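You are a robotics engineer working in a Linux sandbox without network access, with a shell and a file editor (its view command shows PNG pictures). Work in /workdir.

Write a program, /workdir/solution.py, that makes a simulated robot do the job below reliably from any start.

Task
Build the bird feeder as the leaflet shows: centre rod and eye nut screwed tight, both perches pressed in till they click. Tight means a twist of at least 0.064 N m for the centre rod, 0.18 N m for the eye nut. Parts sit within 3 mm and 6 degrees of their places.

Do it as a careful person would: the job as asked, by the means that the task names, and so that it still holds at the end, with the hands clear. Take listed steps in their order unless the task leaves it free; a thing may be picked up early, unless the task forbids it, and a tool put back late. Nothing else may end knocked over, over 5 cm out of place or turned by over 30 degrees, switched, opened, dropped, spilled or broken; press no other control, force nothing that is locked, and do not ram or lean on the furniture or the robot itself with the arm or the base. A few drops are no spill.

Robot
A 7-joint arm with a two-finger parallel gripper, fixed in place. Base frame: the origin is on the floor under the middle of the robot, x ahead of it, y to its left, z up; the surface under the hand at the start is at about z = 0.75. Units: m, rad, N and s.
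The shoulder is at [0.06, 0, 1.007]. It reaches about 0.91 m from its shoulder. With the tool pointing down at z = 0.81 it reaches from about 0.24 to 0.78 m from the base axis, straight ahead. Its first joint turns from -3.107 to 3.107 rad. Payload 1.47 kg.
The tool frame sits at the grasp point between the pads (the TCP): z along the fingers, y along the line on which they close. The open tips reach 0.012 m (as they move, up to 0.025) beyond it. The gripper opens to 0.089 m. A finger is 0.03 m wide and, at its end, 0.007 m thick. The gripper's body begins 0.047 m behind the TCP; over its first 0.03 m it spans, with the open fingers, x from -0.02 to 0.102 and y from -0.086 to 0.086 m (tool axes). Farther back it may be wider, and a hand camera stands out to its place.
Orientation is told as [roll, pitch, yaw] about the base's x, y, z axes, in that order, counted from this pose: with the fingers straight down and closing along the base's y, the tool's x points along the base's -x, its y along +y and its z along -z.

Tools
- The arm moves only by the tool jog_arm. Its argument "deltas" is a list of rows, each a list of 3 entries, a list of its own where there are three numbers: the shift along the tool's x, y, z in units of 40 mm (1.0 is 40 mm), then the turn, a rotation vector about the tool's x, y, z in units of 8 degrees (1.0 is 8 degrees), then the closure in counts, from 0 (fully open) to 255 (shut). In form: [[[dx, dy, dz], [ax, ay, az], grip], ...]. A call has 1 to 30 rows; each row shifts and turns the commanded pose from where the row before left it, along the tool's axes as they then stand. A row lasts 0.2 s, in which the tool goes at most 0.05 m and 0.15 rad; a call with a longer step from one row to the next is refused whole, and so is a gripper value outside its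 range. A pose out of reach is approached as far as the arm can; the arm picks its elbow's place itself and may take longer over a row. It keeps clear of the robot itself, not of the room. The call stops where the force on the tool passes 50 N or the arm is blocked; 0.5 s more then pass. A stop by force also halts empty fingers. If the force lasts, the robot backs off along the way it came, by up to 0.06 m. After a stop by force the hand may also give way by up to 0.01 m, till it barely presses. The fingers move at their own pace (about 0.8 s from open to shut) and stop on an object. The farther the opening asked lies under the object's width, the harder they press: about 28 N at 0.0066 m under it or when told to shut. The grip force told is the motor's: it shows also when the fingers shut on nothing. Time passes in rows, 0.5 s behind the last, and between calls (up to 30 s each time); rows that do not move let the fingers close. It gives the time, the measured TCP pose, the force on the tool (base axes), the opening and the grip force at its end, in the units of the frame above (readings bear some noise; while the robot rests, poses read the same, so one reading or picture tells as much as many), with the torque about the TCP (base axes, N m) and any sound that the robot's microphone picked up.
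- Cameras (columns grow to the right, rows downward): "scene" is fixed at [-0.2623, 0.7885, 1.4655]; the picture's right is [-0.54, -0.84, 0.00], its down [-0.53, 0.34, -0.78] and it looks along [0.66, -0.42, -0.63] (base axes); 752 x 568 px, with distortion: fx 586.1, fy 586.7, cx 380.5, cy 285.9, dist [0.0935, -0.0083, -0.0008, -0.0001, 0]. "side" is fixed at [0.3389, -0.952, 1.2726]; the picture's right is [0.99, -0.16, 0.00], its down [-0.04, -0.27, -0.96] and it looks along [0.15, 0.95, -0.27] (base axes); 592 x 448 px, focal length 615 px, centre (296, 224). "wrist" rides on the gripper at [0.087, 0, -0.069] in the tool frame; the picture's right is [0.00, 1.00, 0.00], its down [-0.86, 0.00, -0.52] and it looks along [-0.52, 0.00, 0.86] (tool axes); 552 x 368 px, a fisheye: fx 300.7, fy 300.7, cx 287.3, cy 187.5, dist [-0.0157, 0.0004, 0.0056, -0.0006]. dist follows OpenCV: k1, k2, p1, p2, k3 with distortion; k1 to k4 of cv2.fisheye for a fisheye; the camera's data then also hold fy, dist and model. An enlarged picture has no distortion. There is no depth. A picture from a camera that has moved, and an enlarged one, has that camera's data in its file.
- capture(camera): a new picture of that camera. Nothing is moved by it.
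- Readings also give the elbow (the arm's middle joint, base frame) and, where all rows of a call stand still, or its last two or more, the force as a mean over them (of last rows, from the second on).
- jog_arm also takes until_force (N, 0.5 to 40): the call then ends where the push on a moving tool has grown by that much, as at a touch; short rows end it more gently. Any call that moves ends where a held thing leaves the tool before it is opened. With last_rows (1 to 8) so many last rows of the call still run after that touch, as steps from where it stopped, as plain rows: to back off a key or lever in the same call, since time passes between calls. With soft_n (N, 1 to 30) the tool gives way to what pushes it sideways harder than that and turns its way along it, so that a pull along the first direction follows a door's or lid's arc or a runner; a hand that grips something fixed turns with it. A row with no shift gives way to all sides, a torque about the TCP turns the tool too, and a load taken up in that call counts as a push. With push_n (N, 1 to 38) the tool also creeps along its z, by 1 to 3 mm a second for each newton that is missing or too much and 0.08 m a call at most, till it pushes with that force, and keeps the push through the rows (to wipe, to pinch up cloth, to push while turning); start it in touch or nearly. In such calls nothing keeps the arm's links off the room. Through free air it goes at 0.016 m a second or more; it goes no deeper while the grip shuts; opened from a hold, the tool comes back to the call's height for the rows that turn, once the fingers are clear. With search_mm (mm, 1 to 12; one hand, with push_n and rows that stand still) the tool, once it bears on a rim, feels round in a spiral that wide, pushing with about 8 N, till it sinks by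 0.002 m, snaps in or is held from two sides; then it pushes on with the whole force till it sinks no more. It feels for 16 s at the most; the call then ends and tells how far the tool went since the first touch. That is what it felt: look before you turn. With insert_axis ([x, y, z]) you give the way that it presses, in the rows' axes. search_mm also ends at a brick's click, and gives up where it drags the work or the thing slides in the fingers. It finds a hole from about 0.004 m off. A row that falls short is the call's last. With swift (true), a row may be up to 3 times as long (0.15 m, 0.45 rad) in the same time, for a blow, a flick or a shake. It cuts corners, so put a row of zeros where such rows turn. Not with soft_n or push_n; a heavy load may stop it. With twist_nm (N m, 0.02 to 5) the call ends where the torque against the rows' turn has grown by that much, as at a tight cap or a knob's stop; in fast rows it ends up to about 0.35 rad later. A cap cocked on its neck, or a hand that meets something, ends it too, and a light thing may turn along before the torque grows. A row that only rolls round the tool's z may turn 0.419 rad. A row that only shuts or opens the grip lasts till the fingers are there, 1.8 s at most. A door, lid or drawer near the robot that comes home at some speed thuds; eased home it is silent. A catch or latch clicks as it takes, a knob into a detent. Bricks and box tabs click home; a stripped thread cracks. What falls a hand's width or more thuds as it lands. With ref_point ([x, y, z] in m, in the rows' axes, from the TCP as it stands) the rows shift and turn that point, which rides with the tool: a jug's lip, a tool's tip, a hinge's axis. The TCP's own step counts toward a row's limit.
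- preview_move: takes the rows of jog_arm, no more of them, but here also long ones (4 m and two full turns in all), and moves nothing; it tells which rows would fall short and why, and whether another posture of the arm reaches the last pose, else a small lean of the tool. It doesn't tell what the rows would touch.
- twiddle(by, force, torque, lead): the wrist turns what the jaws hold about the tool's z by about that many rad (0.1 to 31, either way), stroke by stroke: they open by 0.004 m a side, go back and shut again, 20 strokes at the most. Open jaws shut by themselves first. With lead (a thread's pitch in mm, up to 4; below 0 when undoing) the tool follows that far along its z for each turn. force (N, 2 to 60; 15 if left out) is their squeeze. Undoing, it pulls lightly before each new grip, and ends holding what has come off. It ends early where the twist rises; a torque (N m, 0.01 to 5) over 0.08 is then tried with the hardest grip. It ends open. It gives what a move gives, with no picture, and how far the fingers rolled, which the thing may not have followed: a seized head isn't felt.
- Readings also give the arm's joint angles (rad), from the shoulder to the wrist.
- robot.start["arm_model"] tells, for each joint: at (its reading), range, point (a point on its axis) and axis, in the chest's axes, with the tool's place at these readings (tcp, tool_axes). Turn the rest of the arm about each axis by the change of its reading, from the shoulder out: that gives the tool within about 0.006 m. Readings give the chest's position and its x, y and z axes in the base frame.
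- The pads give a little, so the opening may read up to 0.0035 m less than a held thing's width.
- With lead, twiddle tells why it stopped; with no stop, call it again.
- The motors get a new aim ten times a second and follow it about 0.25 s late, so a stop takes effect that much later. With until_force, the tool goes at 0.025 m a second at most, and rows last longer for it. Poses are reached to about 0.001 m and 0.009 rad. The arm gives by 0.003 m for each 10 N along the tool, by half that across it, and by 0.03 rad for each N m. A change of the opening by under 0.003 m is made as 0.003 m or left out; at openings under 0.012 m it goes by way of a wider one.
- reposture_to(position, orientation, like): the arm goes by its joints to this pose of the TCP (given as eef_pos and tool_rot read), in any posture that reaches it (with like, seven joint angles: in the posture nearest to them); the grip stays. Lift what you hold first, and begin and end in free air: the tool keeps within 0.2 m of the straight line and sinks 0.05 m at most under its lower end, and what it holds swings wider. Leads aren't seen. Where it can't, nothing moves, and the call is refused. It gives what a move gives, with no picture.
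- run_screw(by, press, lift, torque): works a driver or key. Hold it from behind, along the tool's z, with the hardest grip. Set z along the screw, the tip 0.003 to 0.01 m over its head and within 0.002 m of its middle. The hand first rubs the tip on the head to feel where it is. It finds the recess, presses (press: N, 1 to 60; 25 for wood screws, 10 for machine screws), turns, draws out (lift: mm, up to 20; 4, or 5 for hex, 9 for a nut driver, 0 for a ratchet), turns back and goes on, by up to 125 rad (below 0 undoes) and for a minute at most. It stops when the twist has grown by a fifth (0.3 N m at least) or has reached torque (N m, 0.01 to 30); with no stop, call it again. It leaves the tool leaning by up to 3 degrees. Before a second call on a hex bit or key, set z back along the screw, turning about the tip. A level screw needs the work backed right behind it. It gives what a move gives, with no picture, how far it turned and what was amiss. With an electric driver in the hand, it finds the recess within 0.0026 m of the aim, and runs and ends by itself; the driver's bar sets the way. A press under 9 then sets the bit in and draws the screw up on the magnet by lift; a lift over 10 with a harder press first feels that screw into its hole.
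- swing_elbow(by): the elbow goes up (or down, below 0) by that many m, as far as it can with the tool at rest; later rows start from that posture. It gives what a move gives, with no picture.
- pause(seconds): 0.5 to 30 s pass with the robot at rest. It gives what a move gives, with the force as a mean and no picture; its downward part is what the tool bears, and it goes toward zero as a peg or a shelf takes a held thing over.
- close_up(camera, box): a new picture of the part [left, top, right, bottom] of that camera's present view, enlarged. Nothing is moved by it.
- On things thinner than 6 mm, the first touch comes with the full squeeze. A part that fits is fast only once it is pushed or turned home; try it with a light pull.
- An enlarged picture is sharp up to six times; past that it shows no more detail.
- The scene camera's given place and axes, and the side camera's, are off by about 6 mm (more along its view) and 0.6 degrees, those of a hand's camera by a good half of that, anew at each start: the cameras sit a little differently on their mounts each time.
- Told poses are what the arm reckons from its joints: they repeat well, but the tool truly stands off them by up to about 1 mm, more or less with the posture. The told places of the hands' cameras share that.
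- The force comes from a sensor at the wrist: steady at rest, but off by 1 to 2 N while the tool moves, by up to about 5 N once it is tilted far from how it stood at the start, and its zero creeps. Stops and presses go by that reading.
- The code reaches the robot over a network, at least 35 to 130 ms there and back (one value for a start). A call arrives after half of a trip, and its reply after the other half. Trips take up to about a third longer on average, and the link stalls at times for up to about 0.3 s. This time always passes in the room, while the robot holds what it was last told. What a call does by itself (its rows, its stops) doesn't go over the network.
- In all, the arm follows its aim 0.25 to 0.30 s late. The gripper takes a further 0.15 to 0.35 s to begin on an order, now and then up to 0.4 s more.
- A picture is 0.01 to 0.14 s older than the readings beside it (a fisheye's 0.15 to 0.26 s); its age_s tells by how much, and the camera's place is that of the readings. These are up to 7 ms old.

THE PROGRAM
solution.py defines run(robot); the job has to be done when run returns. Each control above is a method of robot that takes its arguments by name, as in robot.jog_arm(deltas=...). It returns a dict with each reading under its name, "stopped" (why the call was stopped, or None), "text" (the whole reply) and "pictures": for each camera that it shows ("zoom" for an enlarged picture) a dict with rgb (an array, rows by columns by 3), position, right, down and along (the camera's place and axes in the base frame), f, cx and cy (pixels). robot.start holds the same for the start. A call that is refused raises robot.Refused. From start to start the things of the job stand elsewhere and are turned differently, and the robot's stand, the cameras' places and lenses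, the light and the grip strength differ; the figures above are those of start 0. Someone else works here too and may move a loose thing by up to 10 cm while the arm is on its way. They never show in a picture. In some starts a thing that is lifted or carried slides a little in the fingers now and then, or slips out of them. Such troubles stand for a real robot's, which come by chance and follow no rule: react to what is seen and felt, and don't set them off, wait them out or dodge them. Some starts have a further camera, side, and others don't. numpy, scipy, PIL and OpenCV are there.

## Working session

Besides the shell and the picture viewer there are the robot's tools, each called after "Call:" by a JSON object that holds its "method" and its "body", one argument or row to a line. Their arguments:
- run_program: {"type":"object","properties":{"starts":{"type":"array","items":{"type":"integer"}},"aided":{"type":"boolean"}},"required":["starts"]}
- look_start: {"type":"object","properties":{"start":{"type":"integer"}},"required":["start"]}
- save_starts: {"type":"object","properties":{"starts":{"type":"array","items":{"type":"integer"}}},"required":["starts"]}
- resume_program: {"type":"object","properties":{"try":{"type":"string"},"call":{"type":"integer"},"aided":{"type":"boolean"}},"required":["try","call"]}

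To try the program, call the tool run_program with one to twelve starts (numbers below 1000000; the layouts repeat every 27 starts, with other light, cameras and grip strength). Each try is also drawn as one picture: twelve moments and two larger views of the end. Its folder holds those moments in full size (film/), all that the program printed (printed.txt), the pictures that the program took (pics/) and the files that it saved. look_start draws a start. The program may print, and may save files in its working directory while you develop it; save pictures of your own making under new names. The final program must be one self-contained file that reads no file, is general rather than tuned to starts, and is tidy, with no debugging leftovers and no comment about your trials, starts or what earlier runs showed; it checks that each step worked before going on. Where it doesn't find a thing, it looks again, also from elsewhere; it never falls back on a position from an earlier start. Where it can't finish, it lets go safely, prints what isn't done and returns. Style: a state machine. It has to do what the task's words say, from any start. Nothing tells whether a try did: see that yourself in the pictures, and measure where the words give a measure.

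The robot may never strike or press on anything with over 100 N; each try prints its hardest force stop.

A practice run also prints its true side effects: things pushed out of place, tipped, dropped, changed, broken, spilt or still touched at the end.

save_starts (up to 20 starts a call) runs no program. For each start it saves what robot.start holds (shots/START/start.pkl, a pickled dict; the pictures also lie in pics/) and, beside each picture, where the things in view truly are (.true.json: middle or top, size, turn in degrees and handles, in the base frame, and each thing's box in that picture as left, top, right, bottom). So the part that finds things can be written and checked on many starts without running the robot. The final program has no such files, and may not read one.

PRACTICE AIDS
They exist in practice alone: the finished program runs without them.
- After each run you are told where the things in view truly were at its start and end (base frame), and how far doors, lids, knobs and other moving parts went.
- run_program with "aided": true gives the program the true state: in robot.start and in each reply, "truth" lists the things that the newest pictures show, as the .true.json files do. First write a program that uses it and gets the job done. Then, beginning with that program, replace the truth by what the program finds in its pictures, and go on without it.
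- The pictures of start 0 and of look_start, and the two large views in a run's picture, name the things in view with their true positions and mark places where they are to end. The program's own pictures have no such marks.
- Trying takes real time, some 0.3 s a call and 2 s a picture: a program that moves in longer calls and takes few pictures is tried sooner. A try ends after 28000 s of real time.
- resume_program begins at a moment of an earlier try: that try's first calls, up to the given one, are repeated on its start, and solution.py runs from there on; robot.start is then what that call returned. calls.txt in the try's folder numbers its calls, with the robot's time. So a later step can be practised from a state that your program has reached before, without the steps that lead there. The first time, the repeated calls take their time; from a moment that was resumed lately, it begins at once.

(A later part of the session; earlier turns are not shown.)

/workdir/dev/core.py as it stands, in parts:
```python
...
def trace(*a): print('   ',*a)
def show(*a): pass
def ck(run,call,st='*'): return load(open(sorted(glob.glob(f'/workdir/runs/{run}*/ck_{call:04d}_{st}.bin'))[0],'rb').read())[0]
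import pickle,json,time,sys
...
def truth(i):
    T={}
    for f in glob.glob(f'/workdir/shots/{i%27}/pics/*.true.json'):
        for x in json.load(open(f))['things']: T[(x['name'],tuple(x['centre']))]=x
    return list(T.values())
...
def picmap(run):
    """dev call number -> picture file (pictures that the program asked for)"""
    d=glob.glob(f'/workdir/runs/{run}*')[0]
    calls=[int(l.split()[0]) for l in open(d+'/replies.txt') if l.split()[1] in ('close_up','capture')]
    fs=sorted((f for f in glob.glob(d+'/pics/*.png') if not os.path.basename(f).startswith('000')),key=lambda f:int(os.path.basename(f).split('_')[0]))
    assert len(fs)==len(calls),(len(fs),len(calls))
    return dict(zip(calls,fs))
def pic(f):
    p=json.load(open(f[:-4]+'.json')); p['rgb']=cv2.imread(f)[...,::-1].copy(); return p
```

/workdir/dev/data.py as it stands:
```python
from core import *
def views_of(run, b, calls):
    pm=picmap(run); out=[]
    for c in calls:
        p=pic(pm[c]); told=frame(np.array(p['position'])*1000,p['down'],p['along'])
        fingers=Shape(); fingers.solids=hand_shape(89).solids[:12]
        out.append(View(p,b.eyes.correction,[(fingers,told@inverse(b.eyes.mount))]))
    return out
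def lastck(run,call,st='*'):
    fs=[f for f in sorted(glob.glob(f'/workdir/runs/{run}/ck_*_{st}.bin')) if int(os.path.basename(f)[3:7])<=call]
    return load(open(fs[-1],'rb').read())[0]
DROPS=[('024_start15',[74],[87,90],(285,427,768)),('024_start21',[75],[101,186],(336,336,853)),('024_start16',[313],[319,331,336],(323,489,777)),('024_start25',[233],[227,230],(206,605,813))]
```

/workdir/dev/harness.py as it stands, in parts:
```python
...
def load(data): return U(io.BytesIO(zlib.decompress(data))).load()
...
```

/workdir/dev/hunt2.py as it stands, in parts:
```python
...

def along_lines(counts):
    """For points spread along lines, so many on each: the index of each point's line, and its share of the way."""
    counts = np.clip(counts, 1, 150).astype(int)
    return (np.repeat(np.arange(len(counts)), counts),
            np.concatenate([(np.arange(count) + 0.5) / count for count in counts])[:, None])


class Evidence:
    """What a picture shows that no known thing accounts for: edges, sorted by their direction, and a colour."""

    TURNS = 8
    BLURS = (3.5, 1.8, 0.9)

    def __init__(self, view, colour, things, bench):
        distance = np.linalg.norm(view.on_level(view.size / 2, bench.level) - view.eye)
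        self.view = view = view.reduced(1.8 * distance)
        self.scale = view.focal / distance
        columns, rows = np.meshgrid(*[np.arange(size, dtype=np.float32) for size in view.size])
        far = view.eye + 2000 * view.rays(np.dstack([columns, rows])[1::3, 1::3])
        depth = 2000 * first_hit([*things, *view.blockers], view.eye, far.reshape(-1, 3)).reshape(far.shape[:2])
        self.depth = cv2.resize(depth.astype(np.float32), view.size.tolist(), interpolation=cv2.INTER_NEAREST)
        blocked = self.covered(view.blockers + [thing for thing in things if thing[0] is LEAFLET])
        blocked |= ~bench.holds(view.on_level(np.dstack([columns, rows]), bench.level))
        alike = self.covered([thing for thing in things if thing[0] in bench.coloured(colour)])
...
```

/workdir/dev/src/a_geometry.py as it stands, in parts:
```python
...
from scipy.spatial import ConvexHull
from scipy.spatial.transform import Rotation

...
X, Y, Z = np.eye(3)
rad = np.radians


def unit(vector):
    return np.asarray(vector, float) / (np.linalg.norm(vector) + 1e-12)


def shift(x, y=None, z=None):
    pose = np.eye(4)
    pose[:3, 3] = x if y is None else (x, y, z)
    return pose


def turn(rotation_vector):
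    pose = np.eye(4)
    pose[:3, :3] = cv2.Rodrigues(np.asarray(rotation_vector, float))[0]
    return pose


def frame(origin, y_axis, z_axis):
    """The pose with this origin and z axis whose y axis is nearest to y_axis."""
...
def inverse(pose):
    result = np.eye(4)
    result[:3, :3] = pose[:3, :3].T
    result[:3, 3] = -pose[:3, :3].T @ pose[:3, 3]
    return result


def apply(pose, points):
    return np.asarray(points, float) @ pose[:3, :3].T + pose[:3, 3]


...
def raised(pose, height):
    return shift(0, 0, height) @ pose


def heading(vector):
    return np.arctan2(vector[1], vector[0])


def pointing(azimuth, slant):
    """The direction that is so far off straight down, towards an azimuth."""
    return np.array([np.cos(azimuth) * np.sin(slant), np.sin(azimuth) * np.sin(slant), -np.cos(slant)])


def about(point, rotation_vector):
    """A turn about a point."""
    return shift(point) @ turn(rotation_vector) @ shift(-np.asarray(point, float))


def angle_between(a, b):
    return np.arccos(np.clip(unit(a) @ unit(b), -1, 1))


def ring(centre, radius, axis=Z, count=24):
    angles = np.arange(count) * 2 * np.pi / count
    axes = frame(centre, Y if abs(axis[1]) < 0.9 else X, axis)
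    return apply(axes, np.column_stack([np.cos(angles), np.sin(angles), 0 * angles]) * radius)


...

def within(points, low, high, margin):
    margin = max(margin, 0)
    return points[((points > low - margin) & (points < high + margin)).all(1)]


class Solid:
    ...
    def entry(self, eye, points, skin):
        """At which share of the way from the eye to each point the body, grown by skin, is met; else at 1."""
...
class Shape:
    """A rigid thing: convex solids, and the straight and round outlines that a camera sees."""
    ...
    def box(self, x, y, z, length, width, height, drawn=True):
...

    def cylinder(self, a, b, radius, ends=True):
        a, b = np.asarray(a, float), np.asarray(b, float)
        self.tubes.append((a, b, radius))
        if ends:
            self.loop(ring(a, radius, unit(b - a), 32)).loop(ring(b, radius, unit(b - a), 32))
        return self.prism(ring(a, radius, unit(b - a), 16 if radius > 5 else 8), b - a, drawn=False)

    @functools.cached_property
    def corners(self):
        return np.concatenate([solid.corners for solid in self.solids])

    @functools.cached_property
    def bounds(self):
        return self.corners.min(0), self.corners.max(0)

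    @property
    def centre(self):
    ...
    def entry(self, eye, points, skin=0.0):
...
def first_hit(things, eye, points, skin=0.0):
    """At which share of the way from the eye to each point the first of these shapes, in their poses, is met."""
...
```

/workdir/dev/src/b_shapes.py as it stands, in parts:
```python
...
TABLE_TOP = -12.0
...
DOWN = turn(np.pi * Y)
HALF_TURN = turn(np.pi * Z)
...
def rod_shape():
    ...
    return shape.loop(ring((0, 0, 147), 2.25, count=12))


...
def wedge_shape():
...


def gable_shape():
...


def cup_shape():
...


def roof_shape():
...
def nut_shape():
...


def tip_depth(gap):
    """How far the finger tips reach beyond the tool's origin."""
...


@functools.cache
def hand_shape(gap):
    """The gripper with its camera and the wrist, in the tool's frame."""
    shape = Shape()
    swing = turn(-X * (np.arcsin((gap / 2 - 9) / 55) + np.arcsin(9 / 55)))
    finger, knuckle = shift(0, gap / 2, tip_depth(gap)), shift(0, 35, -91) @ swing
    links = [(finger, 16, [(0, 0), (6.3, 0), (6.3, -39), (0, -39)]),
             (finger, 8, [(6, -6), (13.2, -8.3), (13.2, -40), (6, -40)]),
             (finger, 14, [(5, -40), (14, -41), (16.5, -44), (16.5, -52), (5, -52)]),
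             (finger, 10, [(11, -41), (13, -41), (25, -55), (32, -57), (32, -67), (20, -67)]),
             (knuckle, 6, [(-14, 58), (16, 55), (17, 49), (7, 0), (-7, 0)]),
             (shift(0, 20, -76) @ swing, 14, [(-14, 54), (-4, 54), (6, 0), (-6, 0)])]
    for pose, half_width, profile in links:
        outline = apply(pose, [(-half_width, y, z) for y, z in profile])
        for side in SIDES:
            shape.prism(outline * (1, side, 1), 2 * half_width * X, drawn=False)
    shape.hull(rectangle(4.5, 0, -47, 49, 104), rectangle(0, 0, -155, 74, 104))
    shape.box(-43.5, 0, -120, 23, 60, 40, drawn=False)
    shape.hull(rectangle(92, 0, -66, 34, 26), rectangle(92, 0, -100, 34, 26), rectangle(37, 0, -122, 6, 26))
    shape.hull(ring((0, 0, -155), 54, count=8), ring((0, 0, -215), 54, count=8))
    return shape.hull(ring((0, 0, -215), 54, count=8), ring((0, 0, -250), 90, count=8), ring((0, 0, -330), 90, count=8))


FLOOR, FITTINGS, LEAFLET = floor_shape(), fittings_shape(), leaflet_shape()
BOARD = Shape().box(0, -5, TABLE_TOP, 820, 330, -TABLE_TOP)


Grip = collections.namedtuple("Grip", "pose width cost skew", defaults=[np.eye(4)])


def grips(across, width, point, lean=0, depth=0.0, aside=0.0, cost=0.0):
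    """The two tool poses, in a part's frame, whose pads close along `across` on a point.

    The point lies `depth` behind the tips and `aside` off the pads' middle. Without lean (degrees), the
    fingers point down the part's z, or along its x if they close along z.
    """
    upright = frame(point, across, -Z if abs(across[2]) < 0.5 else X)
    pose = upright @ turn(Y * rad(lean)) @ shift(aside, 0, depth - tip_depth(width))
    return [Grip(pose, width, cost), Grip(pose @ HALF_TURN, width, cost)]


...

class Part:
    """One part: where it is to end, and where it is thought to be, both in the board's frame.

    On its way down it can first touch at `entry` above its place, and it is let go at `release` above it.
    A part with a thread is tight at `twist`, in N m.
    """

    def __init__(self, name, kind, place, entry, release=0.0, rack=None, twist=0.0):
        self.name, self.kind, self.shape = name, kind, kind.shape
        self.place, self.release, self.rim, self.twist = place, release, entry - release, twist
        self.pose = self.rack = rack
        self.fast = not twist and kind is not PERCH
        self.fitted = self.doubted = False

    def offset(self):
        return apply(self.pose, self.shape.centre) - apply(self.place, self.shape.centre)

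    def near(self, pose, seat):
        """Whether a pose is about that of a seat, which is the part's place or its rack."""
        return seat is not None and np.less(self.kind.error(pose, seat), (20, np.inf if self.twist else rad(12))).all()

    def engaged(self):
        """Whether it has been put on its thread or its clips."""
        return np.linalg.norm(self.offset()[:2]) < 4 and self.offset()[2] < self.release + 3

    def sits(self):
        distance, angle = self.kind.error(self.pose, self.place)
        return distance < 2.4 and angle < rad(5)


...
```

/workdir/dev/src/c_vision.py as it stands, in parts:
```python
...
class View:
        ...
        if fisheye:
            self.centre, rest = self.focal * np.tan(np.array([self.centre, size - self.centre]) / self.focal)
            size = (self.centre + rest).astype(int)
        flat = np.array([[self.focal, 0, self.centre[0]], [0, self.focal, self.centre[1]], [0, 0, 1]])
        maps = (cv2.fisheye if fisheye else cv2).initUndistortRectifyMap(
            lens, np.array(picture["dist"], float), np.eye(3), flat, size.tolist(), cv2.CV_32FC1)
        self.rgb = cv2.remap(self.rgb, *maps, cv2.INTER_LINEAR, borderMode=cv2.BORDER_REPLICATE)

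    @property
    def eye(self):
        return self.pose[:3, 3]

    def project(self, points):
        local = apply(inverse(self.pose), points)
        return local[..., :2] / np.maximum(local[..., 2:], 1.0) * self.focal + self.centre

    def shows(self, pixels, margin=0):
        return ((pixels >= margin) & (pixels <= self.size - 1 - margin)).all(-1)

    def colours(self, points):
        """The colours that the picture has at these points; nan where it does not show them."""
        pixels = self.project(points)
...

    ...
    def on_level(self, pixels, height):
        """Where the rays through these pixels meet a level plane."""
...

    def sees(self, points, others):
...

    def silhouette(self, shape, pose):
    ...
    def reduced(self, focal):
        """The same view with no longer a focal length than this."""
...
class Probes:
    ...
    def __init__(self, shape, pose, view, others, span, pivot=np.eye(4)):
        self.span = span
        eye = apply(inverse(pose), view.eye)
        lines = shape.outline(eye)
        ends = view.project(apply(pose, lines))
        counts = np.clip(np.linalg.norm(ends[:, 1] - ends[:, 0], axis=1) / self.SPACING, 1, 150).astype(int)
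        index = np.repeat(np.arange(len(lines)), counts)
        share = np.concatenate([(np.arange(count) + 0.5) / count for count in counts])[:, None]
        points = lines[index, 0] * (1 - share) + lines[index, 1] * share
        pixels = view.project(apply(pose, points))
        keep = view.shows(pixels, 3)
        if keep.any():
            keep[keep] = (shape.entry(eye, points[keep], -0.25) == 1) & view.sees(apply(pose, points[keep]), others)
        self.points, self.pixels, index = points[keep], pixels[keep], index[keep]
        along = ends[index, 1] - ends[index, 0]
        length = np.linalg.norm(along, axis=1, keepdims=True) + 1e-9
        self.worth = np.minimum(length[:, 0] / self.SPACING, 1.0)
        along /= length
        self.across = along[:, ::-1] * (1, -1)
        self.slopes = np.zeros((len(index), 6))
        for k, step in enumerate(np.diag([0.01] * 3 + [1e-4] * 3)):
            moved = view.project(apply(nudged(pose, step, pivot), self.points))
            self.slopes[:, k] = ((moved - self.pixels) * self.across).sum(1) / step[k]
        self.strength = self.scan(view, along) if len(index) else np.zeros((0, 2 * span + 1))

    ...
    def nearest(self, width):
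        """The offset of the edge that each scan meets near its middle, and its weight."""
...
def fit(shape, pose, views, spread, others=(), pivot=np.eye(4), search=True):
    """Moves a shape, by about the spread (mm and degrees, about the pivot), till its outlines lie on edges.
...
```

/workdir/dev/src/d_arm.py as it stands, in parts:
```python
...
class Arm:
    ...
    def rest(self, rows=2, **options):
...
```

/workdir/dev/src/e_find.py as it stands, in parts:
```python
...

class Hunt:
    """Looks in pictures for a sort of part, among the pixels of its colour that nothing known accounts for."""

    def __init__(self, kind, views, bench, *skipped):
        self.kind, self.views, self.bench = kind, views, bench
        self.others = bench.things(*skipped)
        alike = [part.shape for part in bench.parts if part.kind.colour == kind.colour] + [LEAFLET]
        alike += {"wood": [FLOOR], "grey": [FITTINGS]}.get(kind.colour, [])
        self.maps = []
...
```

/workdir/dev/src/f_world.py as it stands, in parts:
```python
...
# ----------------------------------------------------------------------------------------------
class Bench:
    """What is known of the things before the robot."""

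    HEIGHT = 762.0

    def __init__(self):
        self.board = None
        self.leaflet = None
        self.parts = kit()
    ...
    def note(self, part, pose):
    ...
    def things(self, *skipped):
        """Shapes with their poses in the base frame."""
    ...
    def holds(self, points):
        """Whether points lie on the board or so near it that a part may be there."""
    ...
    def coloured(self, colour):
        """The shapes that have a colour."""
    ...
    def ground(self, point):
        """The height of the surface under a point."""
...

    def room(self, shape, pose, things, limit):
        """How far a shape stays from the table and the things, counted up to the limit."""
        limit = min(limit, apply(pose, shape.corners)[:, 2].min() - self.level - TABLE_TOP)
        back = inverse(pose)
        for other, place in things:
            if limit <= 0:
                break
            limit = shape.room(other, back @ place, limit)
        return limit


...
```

View /tmp/a.png

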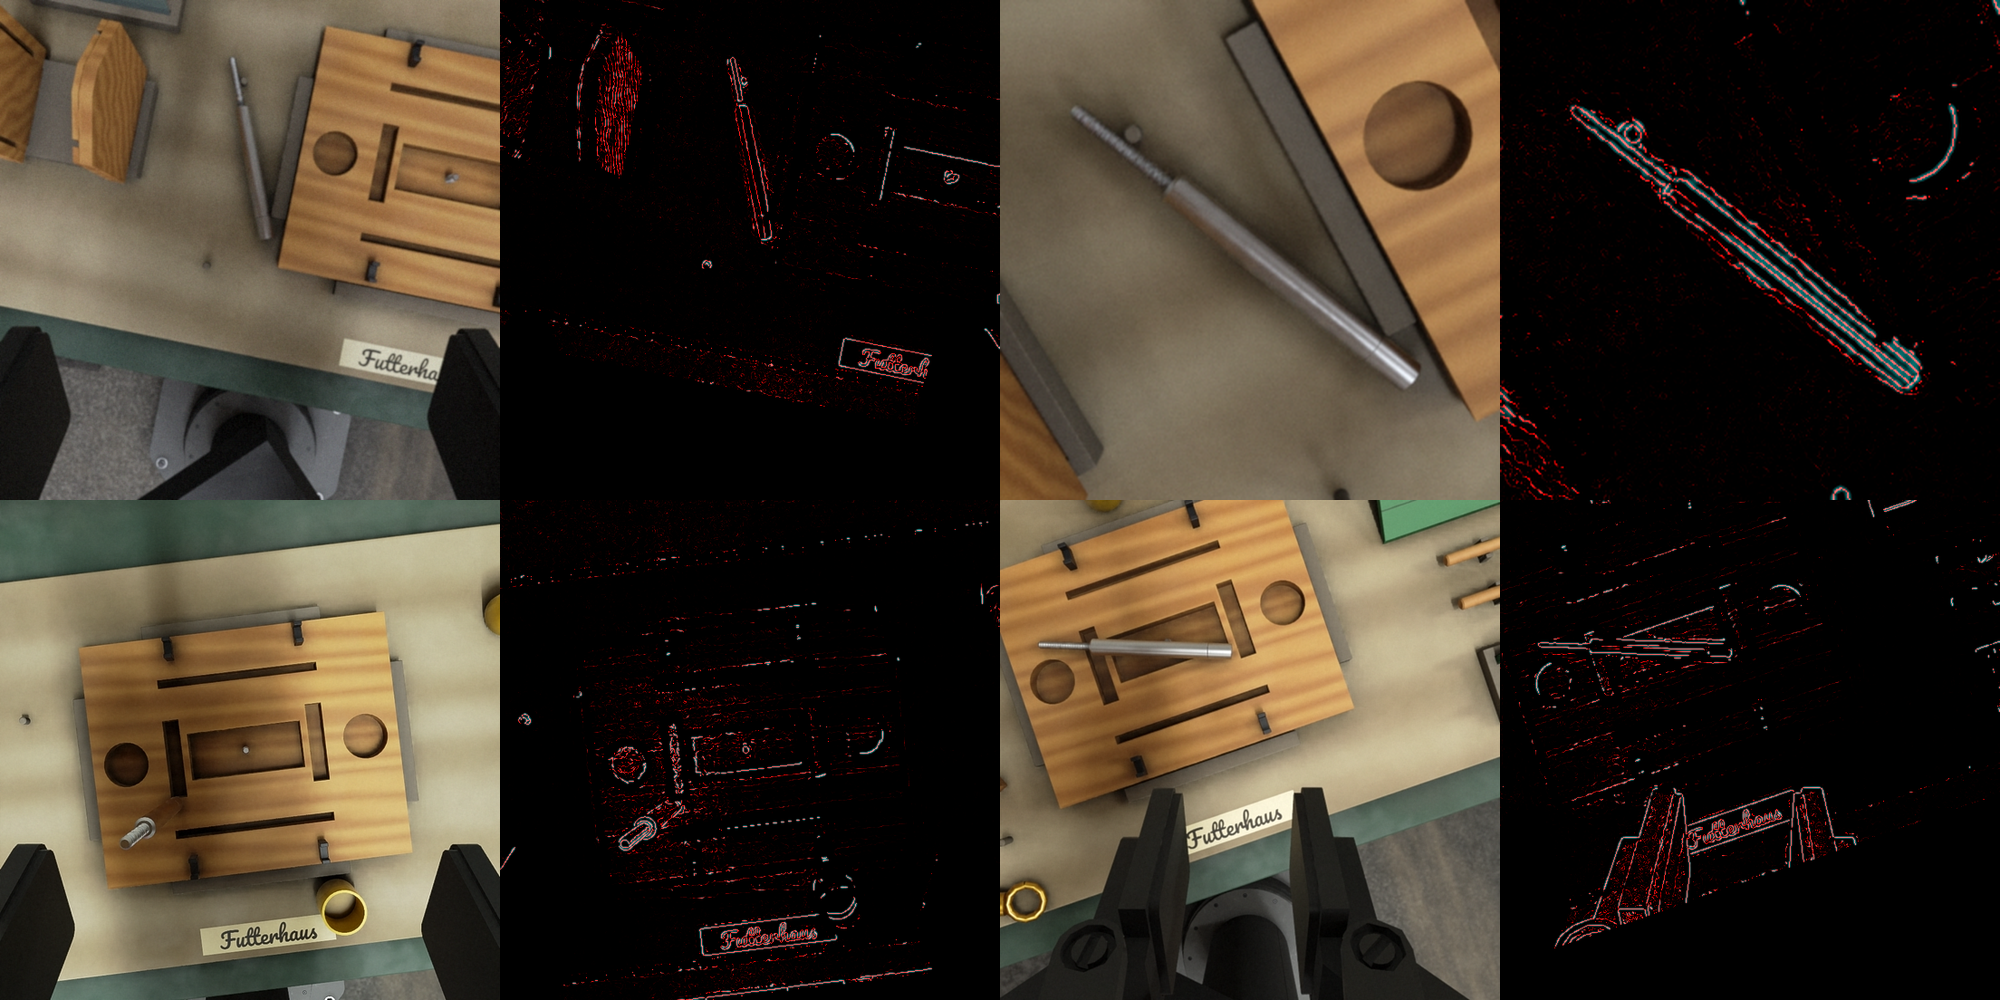

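```bash
cd /workdir/dev; python - <<'E'
def sub(f,a,b):
    s=open(f).read(); assert s.count(a)==1,(f,a,s.count(a)); open(f,'w').write(s.replace(a,b))
def cut(f,a,b,new):
    s=open(f).read(); i=s.index(a); j=s.index(b,i) if b else len(s); open(f,'w').write(s[:i]+new+s[j:])

# ---- geometry
sub('src/a_geometry.py','''rad = np.radians
''','''rad = np.radians
CHANCE = np.random.default_rng(0)
''')
sub('src/a_geometry.py','''def within(points''','''def along_lines(counts):
    """For points spread along lines, so many on each: the index of each point's line, and its share of the way."""
    counts = np.clip(counts, 1, 150).astype(int)
    shares = np.concatenate([(np.arange(count) + 0.5) / count for count in counts])
    return np.repeat(np.arange(len(counts)), counts), shares[:, None]


def spread_evenly(weights, count):
    """So many indices, each standing for an equal share of the weights."""
    return np.searchsorted(np.cumsum(weights), (np.arange(count) + 0.5) / count * weights.sum())


def turned(turns, vectors):
    """Each vector after its own rotation matrix."""
    return (turns @ vectors[..., None])[..., 0]


def random_turns(sizes):
    """Rotation matrices, from rotation vectors that scatter by these sizes."""
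    return Rotation.from_rotvec(CHANCE.normal(size=sizes.shape) * sizes).as_matrix()


def within(points''')
sub('src/a_geometry.py','''    @functools.cached_property
    def cloud(self):''','''    @property
    def radius(self):
        return np.linalg.norm(np.ptp(self.bounds, axis=0)) / 2

    @functools.cached_property
    def cloud(self):''')
sub('src/c_vision.py','''        counts = np.clip(np.linalg.norm(ends[:, 1] - ends[:, 0], axis=1) / self.SPACING, 1, 150).astype(int)
        index = np.repeat(np.arange(len(lines)), counts)
        share = np.concatenate([(np.arange(count) + 0.5) / count for count in counts])[:, None]
''','''        index, share = along_lines(np.linalg.norm(ends[:, 1] - ends[:, 0], axis=1) / self.SPACING)
''')

cut('src/e_find.py','class Hunt:',None,'''@functools.cache
class Sketch:
    """Points on the outlines and the faces of a shape, counted from its middle, as seen from many directions."""

    def __init__(self, shape):
        index = np.arange(200) + 0.5
        self.directions = pointing(2.39996 * index, np.arccos(1 - index / 100)).T
        sides = [self.side(shape, direction) for direction in self.directions]
        self.points, self.runs, self.lengths = (np.array(column, np.float32) for column in zip(*sides))
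        self.edges = self.runs.shape[1]

    @staticmethod
    def side(shape, direction):
        """Points on the visible outlines and faces, the directions of those outlines, and their length."""
        eye = shape.centre + 400 * direction
        lines = shape.outline(eye)
        runs = lines[:, 1] - lines[:, 0]
        index, share = along_lines(np.linalg.norm(runs, axis=1) / 1.5)
        points = lines[index, 0] + share * runs[index]
        lengths = (np.linalg.norm(np.cross(runs, direction), axis=1) / np.bincount(index))[index]
        lengths *= shape.entry(eye, points, -0.25) == 1
        edges = spread_evenly(lengths, 64)
        behind = np.mgrid[-1.3:1.3:70j, -1.3:1.3:70j, -1:0].reshape(3, -1).T * shape.radius
        behind = apply(frame(shape.centre, Y + 0.1 * X, direction), behind)
        shares = shape.entry(eye, behind)
        spots = spread_evenly(shares < 1, 32)
        spots = eye + shares[spots, None] * (behind[spots] - eye)
        return np.concatenate([points[edges], spots]) - shape.centre, runs[index[edges]], lengths.sum()

    def facing(self, turns, towards):
        """For each turn of the shape, the index of the side that faces that way."""
        return ((towards[..., None, :] @ turns)[:, 0] @ self.directions.T).argmax(1)


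class Evidence:
    """What a picture shows that no known thing accounts for: edges, sorted by their direction, and a colour."""

    TURNS = 8
    BLURS = (3.5, 1.8, 0.9)

    def __init__(self, view, kind, things, bench):
        distance = np.linalg.norm(view.on_level(view.size / 2, bench.level) - view.eye)
        self.view = view = view.reduced(1.8 * distance)
        self.scale = view.focal / distance
        self.pixels = np.dstack(np.meshgrid(*map(np.arange, view.size))).astype(np.float32)
        far = view.eye + 2000 * view.rays(self.pixels[1::3, 1::3])
        depth = 2000 * first_hit([*things, *view.blockers], view.eye, far.reshape(-1, 3)).reshape(far.shape[:2])
        self.depth = cv2.resize(depth.astype(np.float32), view.size.tolist(), interpolation=cv2.INTER_NEAREST)
        blocked = self.covered(view.blockers + [thing for thing in things if thing[0] is LEAFLET])
        blocked |= ~bench.holds(view.on_level(self.pixels, bench.level))

        alike = self.covered([thing for thing in things if thing[0] in bench.coloured(kind.colour)])
        if kind.colour in ("blue", "grey"):
            alike |= ~self.covered(things)
        tint = cv2.morphologyEx(view.tint(kind.colour), cv2.MORPH_CLOSE, np.ones((3, 3), np.uint8))
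        weight = {"grey": 0.1, "blue": 0.3}.get(kind.colour, 0.6)
        self.colour = weight * np.where(blocked | alike & (tint > 0.5), 0, 2 * tint - 1)

        edges, self.along = self.sharp_edges()
        self.fresh = np.zeros_like(edges)
        self.edges = np.zeros((len(self.BLURS), self.TURNS, *edges.shape), np.float32)
        for k, known in enumerate(self.known_edges(things) | blocked):
            fresh = edges * np.maximum(np.cos(2 * self.along - 2 * np.pi * k / self.TURNS), 0) ** 3 * ~known
            self.fresh += fresh
            clutter = 0.12 + np.minimum(cv2.blur(fresh, (61, 61)) * 4 * self.scale, 0.3)
            for level, blur in enumerate(np.multiply(self.BLURS, self.scale)):
                near = np.tanh(4 * blur * cv2.GaussianBlur(fresh, (0, 0), blur)) - clutter
                self.edges[level, k] = np.where(known, np.maximum(near, 0), near)

    def covered(self, things):
        masks = [self.view.silhouette(shape, pose) for shape, pose in things] + [np.zeros(self.depth.shape, np.uint8)]
        return cv2.dilate(np.max(masks, axis=0), np.ones((5, 5), np.uint8)) > 0

    def sharp_edges(self):
        """How much each pixel is the crest of a sharp edge, from 0 to 1, and the direction of that edge."""
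        tones = 2 * self.view.tones - self.view.tones.mean(2, keepdims=True)
        slopes, broad = (np.gradient(image, axis=1) + 1j * np.gradient(image, axis=0)
                         for image in (tones, cv2.GaussianBlur(tones, (0, 0), 2.5)))
        tensor = (slopes ** 2).mean(2)
        strength, across = np.sqrt(np.abs(tensor)), np.angle(tensor) / 2
        step = np.dstack([np.cos(across), np.sin(across)])
        beside = np.maximum(*(cv2.remap(strength, self.pixels + side * step, None, cv2.INTER_LINEAR) for side in SIDES))
        sharp = np.maximum(((slopes - broad) * slopes.conj()).real.mean(2) / (strength + 1e-6), 0)
        faint = max(0.025, 3.5 * np.median(sharp))
        return (strength >= beside) * sharp ** 4 / (sharp ** 4 + faint ** 4), across + np.pi / 2

    def known_edges(self, things):
        """For each direction, where the picture is bound to have edges."""
        view, masks = self.view, np.zeros((self.TURNS, *self.depth.shape), np.uint8)
        for shape, pose in things:
            lines = apply(pose, shape.outline(apply(inverse(pose), view.eye)))
            runs = lines[:, 1] - lines[:, 0]
            index, share = along_lines(np.linalg.norm(runs, axis=1) / 1.5)
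            rows, columns, seen = self.find(apply(inverse(view.pose), lines[index, 0] + share * runs[index]))
            directions = self.direction(np.diff(view.project(lines), axis=1)[index[seen], 0])
            for near in range(-2, 3):
                masks[(directions + near) % self.TURNS, rows[seen], columns[seen]] = 1
        width = 2 * round(2 * self.scale) + 1
        return np.array([cv2.dilate(mask, np.ones((width, width), np.uint8)) for mask in masks], bool)

    def direction(self, runs):
        return np.rint(np.arctan2(runs[..., 1], runs[..., 0]) * (self.TURNS / np.pi)).astype(int) % self.TURNS

    def find(self, points):
        """The rows and columns of points in the camera's frame, and whether they are in sight."""
        view = self.view
        pixels = (points[..., :2] * (view.focal / np.maximum(points[..., 2:], 1)) + view.centre + 0.5).astype(int)
        columns, rows = (np.clip(pixels[..., k], 0, view.size[k] - 1) for k in (0, 1))
        shown = (columns == pixels[..., 0]) & (rows == pixels[..., 1])
        return rows, columns, shown & (points[..., 2] < self.depth[rows, columns] + 4)

    def merit(self, sketch, turns, centres, level):
        """For each pose, the length of its outline times how well the edges and the colour bear it out."""
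        view, edges = self.view, slice(sketch.edges)
        sides = sketch.facing(turns, view.eye - centres)
        into_view = (turns.transpose(0, 2, 1) @ view.pose[:3, :3]).astype(np.float32)
        points = sketch.points[sides] @ into_view + apply(inverse(view.pose), centres).astype(np.float32)[:, None]
        runs = sketch.runs[sides] @ into_view
        directions = self.direction(runs[..., :2] * points[:, edges, 2:] - points[:, edges, :2] * runs[..., 2:])
        rows, columns, seen = self.find(points)
        outline = self.edges[level][directions, rows[:, edges], columns[:, edges]] * seen[:, edges]
        faces = (self.colour[rows, columns] * seen)[:, sketch.edges:]
        return (outline.mean(1) + faces.mean(1)) * sketch.lengths[sides]


class Hunt:
    """Looks in pictures for a part that may lie in any way, by breeding poses that account for the evidence."""

    def __init__(self, part, views, bench):
        self.kind, self.shape, self.views, self.bench = part.kind, part.shape, views, bench
        self.sketch, self.others = Sketch(part.shape), bench.things(part)
        self.relief = Relief(bench.board, self.others)
        self.evidence = [Evidence(view, part.kind, self.others, bench) for view in views]

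    def floating(self, turns, centres):
        """How high each pose hovers over the things under it."""
        under = self.sketch.points[self.sketch.facing(turns, -Z)] @ turns.transpose(0, 2, 1) + centres[:, None]
        heights = self.relief.heights(under)
        overhead = heights > under[..., 2].max(1, keepdims=True) + 10
        return (under[..., 2] - np.where(overhead, self.bench.level, heights)).min(1)

    def merit(self, turns, centres, level):
        merit = sum(evidence.merit(self.sketch, turns, centres, level) for evidence in self.evidence)
        return merit * (1 - 0.02 * np.minimum(np.abs(self.floating(turns, centres)), 20))

    def seeds(self, evidence, near, count):
        """Poses, at rest or propped up, that each lay one point of the outline along a fresh edge."""
        view, sketch = evidence.view, self.sketch
        fresh = evidence.fresh > 0.5
        pixels, along = evidence.pixels[fresh], evidence.along[fresh]
        odds = np.exp(4 * cv2.dilate(evidence.colour, np.ones((5, 5), np.uint8))[fresh])
        if near is not None:
            distances = np.linalg.norm(view.on_level(pixels, near[2]) - near, axis=1)
            odds /= 1 + (distances / (self.shape.radius + 40)) ** 4
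        chosen = spread_evenly(odds, count)
        pixels, along = pixels[chosen], along[chosen]
        rays = view.rays(pixels)
        normals = np.cross(rays, view.rays(pixels + np.column_stack([np.cos(along), np.sin(along)])))

        tilts = CHANCE.choice([0, 0, 0.2, 0.45, 2], (count, 1)) * (1, 1, 0)
        rests = CHANCE.choice([rest[:3, :3] for rest in self.kind.rests], count)
        turns = random_turns(np.tile(9 * Z, (count, 1))) @ random_turns(tilts) @ rests
        picked = sketch.facing(turns, -rays), CHANCE.integers(sketch.edges, size=count)
        runs = turned(turns, sketch.runs[picked])
        level = np.linalg.norm(normals[:, :2], axis=1) * np.linalg.norm(runs[:, :2], axis=1) + 1e-12
        swings = np.arccos(np.clip(-normals[:, 2] * runs[:, 2] / level, -1, 1)) * CHANCE.choice(SIDES, count)
        turns = Rotation.from_rotvec(np.outer(heading(normals.T) - heading(runs.T) + swings, Z)).as_matrix() @ turns
        centres = view.on_level(pixels, self.bench.level + 20) - turned(turns, sketch.points[picked])
        for _ in range(2):
            centres -= rays * (self.floating(turns, centres) / np.minimum(rays[:, 2], -0.2))[:, None]
        return turns, centres

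    def varied(self, turns, centres, size):
        """Poses a little off these: turned about a point of the shape, shifted, or moved along a line of sight."""
        count = len(turns)
        sizes = size * np.exp(0.7 * CHANCE.normal(size=(count, 1)))
        tilted, shifted, sighted = CHANCE.random((3, count, 1)) < 0.6
        pivots = turned(turns, CHANCE.choice(self.sketch.points.reshape(-1, 3), count))
        swings = random_turns(sizes / self.shape.radius * (Z + tilted * (1.5, 1.5, 0)))
        sights = centres - CHANCE.choice([view.eye for view in self.views], count)
        sights *= CHANCE.normal(size=(count, 1)) / np.linalg.norm(sights, axis=1, keepdims=True)
        shifts = 0.6 * shifted * CHANCE.normal(size=(count, 3)) + 1.5 * sighted * sights
        return swings @ turns, centres + pivots - turned(swings, pivots) + sizes * shifts

    def unalike(self, turns, centres, merit, count, distance):
        """The indices of the best poses, of which few lie within this distance of one another."""
        order = np.argsort(-merit)
        places = np.column_stack([centres, (turns * np.ptp(self.shape.bounds, axis=0) / 2).reshape(-1, 9)])[order]
        crowded = np.triu(cdist(places, places) < distance, 1).sum(0) > 1
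        return order[~crowded][:count]

    def breed(self, near, guesses):
        """The best poses that are left when many have been varied again and again, and the worse ones dropped."""
        seeds = [(np.array([pose[:3, :3]]), apply(pose, [self.shape.centre])) for pose in guesses]
        for evidence in self.evidence:
            if (evidence.fresh > 0.5).any():
                turns, centres = self.seeds(evidence, near, 20000)
                best = np.argsort(-evidence.merit(self.sketch, turns, centres, 0))[:900 // len(self.views)]
                seeds.append((turns[best], centres[best]))
        if not seeds:
            return []
        turns, centres = (np.concatenate(column) for column in zip(*seeds))
        for keep, level, size in ((600, 0, 4), (300, 0, 4), (150, 1, 3), (60, 1, 2), (24, 2, 1.2)):
            merit = self.merit(turns, centres, level)
            best = self.unalike(turns, centres, merit, keep, 2.5 * size)
            turns, centres, merit = turns[best], centres[best], merit[best]
            for _ in range(5):
                brood = 3000 // len(merit)
                young = self.varied(np.repeat(turns, brood, 0), np.repeat(centres, brood, 0), size)
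                rated = self.merit(*young, level)
                best = rated.reshape(-1, brood).argmax(1) + brood * np.arange(len(merit))
                better = rated[best] > merit
                turns[better], centres[better], merit[better] = (values[best[better]] for values in (*young, rated))
        return [frame(centres[k] - turns[k] @ self.shape.centre, *turns[k].T[1:]) for k in np.argsort(-merit)]

    def fitted(self, pose, spread):
        centre = apply(pose, self.shape.centre)
        views = [view for view in self.views if view.shows(view.project(centre))]
        seen = fit(self.shape, pose, views, spread, self.others, inverse(pose) @ shift(centre))
        merit = self.merit(np.array([seen.pose[:3, :3]]), apply(seen.pose, [self.shape.centre]), 1)[0]
        return Find(seen.pose, merit * seen.share, merit / max(len(views), 1) / self.sketch.lengths.mean(), seen.share)

    def finds(self, near=None, guesses=()):
        """The likeliest poses of the part, the best first; one that is at rest is preferred a little."""
        poses = []
        for pose in self.breed(near, guesses):
            if len(poses) < 4 and all(np.dot(self.kind.error(pose, other), (1, 30)) > 8 for other in poses):
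                poses.append(pose)
        finds = [self.fitted(self.kind.squared(pose), (1, 1, 1.5, 2, 2, 2)) for pose in [*poses, *guesses]]
        flat = [self.fitted(self.bench.laid_flat(self.kind, find.pose), (1.5, 1.5, 0.3, 0.2, 0.2, 3)) for find in finds]
        finds += [find._replace(merit=1.1 * find.merit) for find in flat]
        return sorted(finds, key=lambda find: -find.merit)


Find = collections.namedtuple("Find", "pose merit fullness share")


def right_way_round(kind, pose, views, others):
    """The pose of a cup or a gable wall, turned about if its hollows are on the other side; None if no view tells."""
    mark = kind.mark
    facing, pose, view = max(((unit(view.eye - apply(side, mark.hollow[0])) @ side[:3, :3] @ mark.facing, side, view)
                              for side in (pose, pose @ mark.about) for view in views), key=lambda item: item[0])
    hollow, rim = (np.log(view.colours(points[view.sees(points, others) & view.shows(view.project(points))])[:, :2].sum(1) + 20)
                   for points in (apply(pose, mark.hollow), apply(pose, mark.rim)))
    if facing < 0.55 or min(len(hollow), len(rim)) < 12:
        return None
    darker = np.percentile(rim, 60) - np.percentile(hollow, 25)
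    trace("mark", facing, darker)
    return pose if darker > 0.45 else pose @ mark.about


''')
sub('src/a_geometry.py','from scipy.spatial.transform','from scipy.spatial.distance import cdist\nfrom scipy.spatial.transform')
sub('src/f_world.py','''class Bench:''','''class Relief:
    """A map of how high things stand, which errs on the low side near their edges."""

    CELL, REACH = 3, np.array([600, 360])

    def __init__(self, board, things):
        self.board = board
        cells = np.stack(np.meshgrid(*[np.arange(-reach, reach, self.CELL) for reach in self.REACH], TABLE_TOP), -1)
        shares = first_hit(things, apply(board, 1e5 * Z), apply(board, cells.reshape(-1, 3))).reshape(cells.shape[:2])
        self.map = cv2.erode(board[2, 3] + TABLE_TOP + (1 - shares) * 1e5, np.ones((3, 3), np.uint8))

    def heights(self, points):
        local = apply(inverse(self.board), points)[..., :2]
        cells = (np.clip(local + self.REACH, 0, 2 * self.REACH - self.CELL) / self.CELL + 0.5).astype(int)
        return self.map[cells[..., 1], cells[..., 0]]


class Bench:''')
sub('src/f_world.py','''    def room(self, shape, pose, things, limit):''','''    def laid_flat(self, kind, pose):
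        """A part's pose on the surface under it, in the resting pose that is nearest."""
        up = max(((pose @ twin)[:3, :3] @ rest[2, :3] for twin in kind.twins for rest in kind.rests), key=Z.dot)
        centre = apply(pose, kind.shape.centre)
        pose = about(centre, unit(np.cross(up, Z)) * angle_between(up, Z)) @ pose
        return raised(pose, self.ground(centre) - apply(pose, kind.shape.corners)[:, 2].min())

    def room(self, shape, pose, things, limit):''')

# ---- kinds
cut('src/b_shapes.py','Grip = collections','class Part:','''Grip = collections.namedtuple("Grip", "pose width cost skew spare", defaults=[np.eye(4), False])
Mark = collections.namedtuple("Mark", "about facing hollow rim")
Nook = collections.namedtuple("Nook", "put settled")


def joined(lists):
    return [item for items in lists for item in items]


def grips(across, width, point, lean=0, depth=0.0, aside=0.0, cost=0.0):
    """The two tool poses, in a part's frame, whose pads close along `across` on a point.

    The point lies `depth` behind the tips and `aside` off the pads' middle. Without lean (degrees), the
    fingers point down the part's z, or along its x if they close along z.
    """
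    upright = frame(point, across, -Z if abs(across[2]) < 0.5 else X)
    pose = upright @ turn(Y * rad(lean)) @ shift(aside, 0, depth - tip_depth(width))
    return [Grip(pose, width, cost), Grip(pose @ HALF_TURN, width, cost)]


def corner_grips(across, width, corner, lean, cost=0.0):
    """Grips by the place of the pads' lowest corner, or without lean by the middle of their tips."""
    return grips(across, width, corner, lean, aside=16 * np.sign(lean), cost=cost)


FULL = [(9, 0, 0), (4.5, 0, 0.5)]
SCANT = FULL + [(2, 0, 1)] + [(depth, side * (16 - depth), 5 / depth) for depth in (3.5, 2.3, 1.5) for side in SIDES]


def spare_grips(across, width, points, holds=SCANT, cost=2.0):
    """Grips from all round on points, of which the first are the best, for a part that lies awkwardly.

    Each hold gives a depth, how far aside, and a cost.
    """
    return [grip._replace(spare=True) for rank, point in enumerate(points) for lean in range(0, 360, 15)
            for depth, aside, more in holds
            for grip in grips(across, width, point, lean, depth, aside, cost + 0.4 * rank + more)]


class Kind:
    """A sort of part: its shape and colour, the turns that leave it alike, how it rests, and its grips.

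    A round part has an axis. A mark tells apart two poses with the same outline. A part that can't stand on its
    end by itself has nooks on the board that hold it up.
    """

    def __init__(self, shape, colour, twins, rests, grips, axis=None, mark=None, nooks=()):
        self.shape, self.colour, self.twins, self.grips = shape, colour, twins, grips
        self.rests = [raised(rest, -apply(rest, shape.corners)[:, 2].min()) for rest in rests]
        self.axis, self.mark, self.nooks = axis, mark, nooks

    def headings(self, rest, count):
        """A resting pose turned about the vertical, in all the ways that differ."""
        poses = []
        for pose in turns_about(Z, count):
            if not any(self.error(pose @ rest, other)[1] < 0.01 for other in poses):
                poses.append(pose @ rest)
        return poses

    def error(self, pose, place):
        """How far the part's middle is from that of a place, and how much it is turned from it."""
        likeness = max(np.trace(place[:3, :3].T @ pose[:3, :3] @ twin[:3, :3]) for twin in self.twins)
        distance = np.linalg.norm(apply(pose, self.shape.centre) - apply(place, self.shape.centre))
        return distance, np.arccos(np.clip((likeness - 1) / 2, -1, 1))

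    def squared(self, pose):
        """The same pose, with a round part rolled so that its y is level."""
        if self.axis is None:
            return pose
        return pose @ turn(self.axis * np.arctan2(-pose[2, 1], pose[2, :3] @ np.cross(self.axis, Y)))


def turns_about(axis, count):
    return [turn(axis * 2 * np.pi * k / count) for k in range(count)]


def slab_twins(height):
    return [about(height / 2 * Z, np.pi * axis) for axis in (0 * X, Z, X, Y)]


def on_end(slot, yaw, length, height, leans):
    """The nook of a slab that stands on its end in a slot; it is let go at the first lean and sinks to the second."""
    upright = shift(-height / 2, 0, length / 2) @ turn(Y * rad(90))
    return Nook(*(shift(*slot) @ turn(Z * rad(yaw)) @ turn(-X * rad(lean)) @ upright for lean in leans))


UPRIGHT, ON_SIDE, ON_END = np.eye(4), turn(X * rad(90)), turn(-Y * rad(90))

ROD = Kind(rod_shape(), "grey", turns_about(Z, 24), [UPRIGHT, ON_SIDE],
           grips(Y, 12, (0, 0, 80)) + spare_grips(Y, 12, np.outer((60, 78, 42, 95, 25), Z)), axis=Z)

WEDGE_RESTS = [UPRIGHT, ON_END, ON_SIDE, turn(X * rad(124.6)), DOWN]
WEDGE = Kind(wedge_shape(), "wood", turns_about(Z, 2), WEDGE_RESTS, joined(
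    [corner_grips(Y, 36, (x, 0, 6.5), lean, cost=x / 60) for x in (22, 30, 37) for lean in (15, 25, 35, 45)]
    + [grips(Y, 36, (x, 0, 6), cost=x / 40) for x in (0, 25)]
    + [grips(Y, 36, (x, 0, 14), lean, depth=6, cost=1) for x, lean in ((24, 70), (24, 90), (24, 135), (0, 180))]
    + [grips(Z, 36, (x, 0, 18), side * lean, depth=depth, cost=1)
       for side in SIDES for x, lean, depth in ((-24, 45, 4), (-24, 60, 4), (0, 90, 2), (0, 90, 8))]
    + [spare_grips(Y, 36, [(0, 0, 11), (20, 0, 11), (36, 0, 11)], FULL),
       spare_grips(Z, 36, [(14, 0, 18), (34, 0, 18)], FULL)]))

GABLE_RESTS = [UPRIGHT, DOWN, ON_END, inverse(ON_END)] + [turn(X * rad(tilt)) for tilt in (90, -90, 149.8, -149.8)]
GROOVES = Mark(HALF_TURN, X, *(np.array([(6, side * y, z) for z in range(35, 86, 5) for side in SIDES for y in ys])
                               for ys in ((33, 34, 35), (27, 29, 39, 41))))
GABLE = Kind(gable_shape(), "wood", [UPRIGHT], GABLE_RESTS, joined(
    [grips(X, 12, (0, y, z), lean, cost=abs(y) / 60 + (z - 80) / 30)
     for y in (-18, 0, 18) for z in (80, 86, 92) for lean in (-20, 0, 20)]
    + [grips(X, 12, (0, y, z), lean, cost=2) for y in (-15, 0, 15) for z in (66, 78) for lean in (-40, -30, 30, 40)]
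    + [spare_grips(X, 12, [(0, 0, 55), *ring((0, 0, 55), 28, X, 8)], FULL[:1]),
       spare_grips(Y, 60, [(0, 0, 3), (0, 0, 6), (3, 0, 5), (-3, 0, 5)])]), mark=GROOVES)

PANE = Kind(Shape().box(0, 0, 0, 107, 3, 60), "blue", slab_twins(60), [ON_SIDE], joined(
    [corner_grips(Y, 3, (x, 0, z), lean, cost=abs(x) / 60 + (z - 40) / 20 + 2 * (lean > 36))
     for x in (0, 14, 22, 28) for z in (40, 45, 50) for lean in (0, 12, 24, 36, 48)]
    + [spare_grips(Y, 3, [(0, 0, 30), (20, 0, 30), (0, 0, 48), (40, 0, 30), (25, 0, 48), (42, 0, 48)], FULL[:1]),
       spare_grips(Z, 60, [(x, y, 30) for x in (0, 18, 36) for y in (0, 1.1)])]),
    nooks=[on_end((x, 59 * np.cos(rad(yaw)), 6), yaw, 107, 60, (6, 15)) for x in (0, -25, 25) for yaw in (0, 180)])

TROUGH = Kind(Shape().box(0, 0, 0, 124, 6, 28), "green", slab_twins(28), [UPRIGHT, ON_SIDE], joined(
    [grips(Y, 6, (x, 0, 10 + 16 * np.sin(rad(lean))), lean, cost=(x - 66) / 4)
     for x in (66, 68, 70) for lean in (15, 20, 25, 30)]
    + [spare_grips(Y, 6, [(x, 0, z) for x in (0, 25, 50) for z in (14, 20)], FULL),
       spare_grips(Z, 28, [(x, y, 14) for x in (0, 22, 44) for y in (0, 2.4)])]),
    nooks=[on_end((x, -10, 4), yaw, 124, 28, (10, 28)) for x in (-255, -335) for yaw in (90, -90)])

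MOUTH = Mark(shift(0, 0, 32) @ DOWN, Z, np.concatenate([ring(32 * Z, radius) for radius in (4, 8, 12)]),
             ring(32 * Z, 15.5))
CUP = Kind(cup_shape(), "gold", turns_about(Z, 24), [UPRIGHT, ON_SIDE, DOWN], joined(
    [grips(Y, 34, (0, 0, 14))]
    + [corner_grips(Y, 34, (x, 0, 11.5), lean, cost=0.3)
       for x, lean in ((15, 15), (13, 28), (11, 36), (8, 45), (5, 54), (3, 62))]
    + [grips(Y, 34, (0, 0, 16), lean, depth=depth) for lean, depth in ((90, 9), (135, 4), (180, 4))]
    + [grips(Z, 32, (0, 0, 16), depth=9, cost=0.5), spare_grips(Y, 34, np.outer((16, 24, 8), Z), FULL)]),
    axis=Z, mark=MOUTH)

PERCH = Kind(Shape().cylinder(-85 * X, 85 * X, 4.5), "wood",
             [half @ roll for half in turns_about(Z, 2) for roll in turns_about(X, 36)], [UPRIGHT],
             grips(Y, 9, (0, 0, 0), depth=6) + grips(Y, 9, (0, 0, 0), depth=3.5, cost=1)
             + spare_grips(Y, 9, np.outer((0, 25, 50, 72), X)), axis=X)
FINGERTIPS = grips(X, 0, (0, 0, 0), depth=-4.5) + grips(Y, 0, (0, 0, 0), depth=-4.5, cost=2)

ROOF = Kind(roof_shape(), "green", turns_about(Z, 2), [UPRIGHT, ON_END, turn(-X * rad(138))], [
    grip._replace(skew=about(41.5 * Z, X * rad(skew)))
    for x in (0, 20, 40, 60) for lean in (0, 12, 24, 36) for skew in (0, -7, 7, -14, 14)
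    for grip in corner_grips(Y, 16, (x, 0, 41.5), lean, cost=x / 40 + abs(skew) / 2)]
    + spare_grips(Y, 16, [(x, 0, 48) for x in (0, 35, 68)], FULL[1:])
    + spare_grips((0, 0.504, 0.864), 5.6, [(x, 45, 14.4) for x in (0, 30, -30, 62, -62)], FULL))

NUT_RESTS = [UPRIGHT, turn(X * rad(102.5)), ON_SIDE] + [ON_SIDE @ turn(Z * rad(side * 27)) for side in SIDES]
NUT = Kind(nut_shape(), "gold", turns_about(Z, 2), NUT_RESTS, joined(
    [grips(Y, 5.6, (0, 0, 19))]
    + [grips(X, 32.8, (0, 0, 30.3), lean, depth=edge, aside=edge - 16, cost=5 - edge)
       for lean in (35, 42, 50, 58, 65) for edge in (3.2, 4, 5)]
    + [grips((np.cos(roll), np.sin(roll), 0), 18, (0, 0, -3), 90, depth=3.5) for roll in rad([-15, 0, 15])]
    + [spare_grips(across, 18, [8 * Z], SCANT[1:5]) for across in ring((0, 0, 0), 1, count=12)[:6]]
    + [spare_grips(X, 32.8, [30.3 * Z], SCANT[:5]), spare_grips(Y, 5.6, [30.3 * Z], FULL)]))


''')
E
sed -i 's/^def ck(run/def ck(run/' core.py
cat > t22.py <<'E'
from data import *
from PIL import Image
# survey: all loose parts in the overviews, against the truth
runs=sys.argv[1:]
for run in runs:
    f=sorted(glob.glob(f'/workdir/runs/{run}/ck_*_choose.bin'))[0]; c1=int(os.path.basename(f)[3:7]); b=load(open(f,'rb').read())[0]
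    c0=int(os.path.basename(glob.glob(f'/workdir/runs/{run}/ck_*_survey.bin')[0])[3:7])
    pm=picmap(run); calls=[c for c in pm if c0<c<=c1 and pic(pm[c])['position'][2]<1.2][:4]
    vs=views_of(run,b,calls); tr=truth(int(run.split('start')[1]))
    loose=[p for p in b.bench.parts if p.rack is None]; old={p.name:p.pose for p in loose}
    for p in loose: p.pose=None
    out=[]
    for p in sorted(loose,key=lambda part:-np.ptp(part.shape.bounds,axis=0).prod()):
        t=time.time(); fs=Hunt(p,vs,b.bench).finds(); f0=fs[0]; b.bench.note(p,f0.pose)
        c=apply(f0.pose,p.shape.centre); w=p.name.split()[-1]
        tt=min((x for x in tr if w in x['name']),key=lambda x:np.linalg.norm(np.array(x['centre'])*1000-c))
        tilt=np.degrees(angle_between(f0.pose[:3,2],Z))
        out.append(f"{w} {np.linalg.norm(np.array(tt['centre'])*1000-c):.1f} t{tilt:.0f}/{tt.get('tilt',0)} f{f0.fullness:.2f} s{f0.share:.2f} {time.time()-t:.0f}s")
    print(run,' | '.join(out),flush=True)
E
export OMP_NUM_THREADS=1 OPENBLAS_NUM_THREADS=1; (python t22.py 024_start{7,9,15,16,17,18} 022_start4 022_start19 > /tmp/o1 2>&1 &  python t22.py 024_start{20,21,22,23,25,26} 022_start24 > /tmp/o2 2>&1; wait); cat /tmp/o1 /tmp/o2
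```

```text
Traceback (most recent call last):
  File "/workdir/dev/t22.py", line 14, in <module>
    t=time.time(); fs=Hunt(p,vs,b.bench).finds(); f0=fs[0]; b.bench.note(p,f0.pose)
                      ~~~~~~~~~~~~~~~~~~~~~~~~^^
  File "/workdir/dev/src/e_find.py", line 275, in finds
    for pose in self.breed(near, guesses):
                ~~~~~~~~~~^^^^^^^^^^^^^^^
  File "/workdir/dev/src/e_find.py", line 246, in breed
    turns, centres = self.seeds(evidence, near, 20000)
                     ~~~~~~~~~~^^^^^^^^^^^^^^^^^^^^^^^
  File "/workdir/dev/src/e_find.py", line 205, in seeds
    pixels, along = pixels[chosen], along[chosen]
                    ~~~~~~^^^^^^^^
IndexError: index 7350 is out of bounds for axis 0 with size 7350
Traceback (most recent call last):
  File "/workdir/dev/t22.py", line 14, in <module>
    t=time.time(); fs=Hunt(p,vs,b.bench).finds(); f0=fs[0]; b.bench.note(p,f0.pose)
                      ~~~~~~~~~~~~~~~~~~~~~~~~^^
  File "/workdir/dev/src/e_find.py", line 275, in finds
    for pose in self.breed(near, guesses):
                ~~~~~~~~~~^^^^^^^^^^^^^^^
  File "/workdir/dev/src/e_find.py", line 246, in breed
    turns, centres = self.seeds(evidence, near, 20000)
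                     ~~~~~~~~~~^^^^^^^^^^^^^^^^^^^^^^^
  File "/workdir/dev/src/e_find.py", line 205, in seeds
    pixels, along = pixels[chosen], along[chosen]
                    ~~~~~~^^^^^^^^
IndexError: index 6868 is out of bounds for axis 0 with size 6868
```

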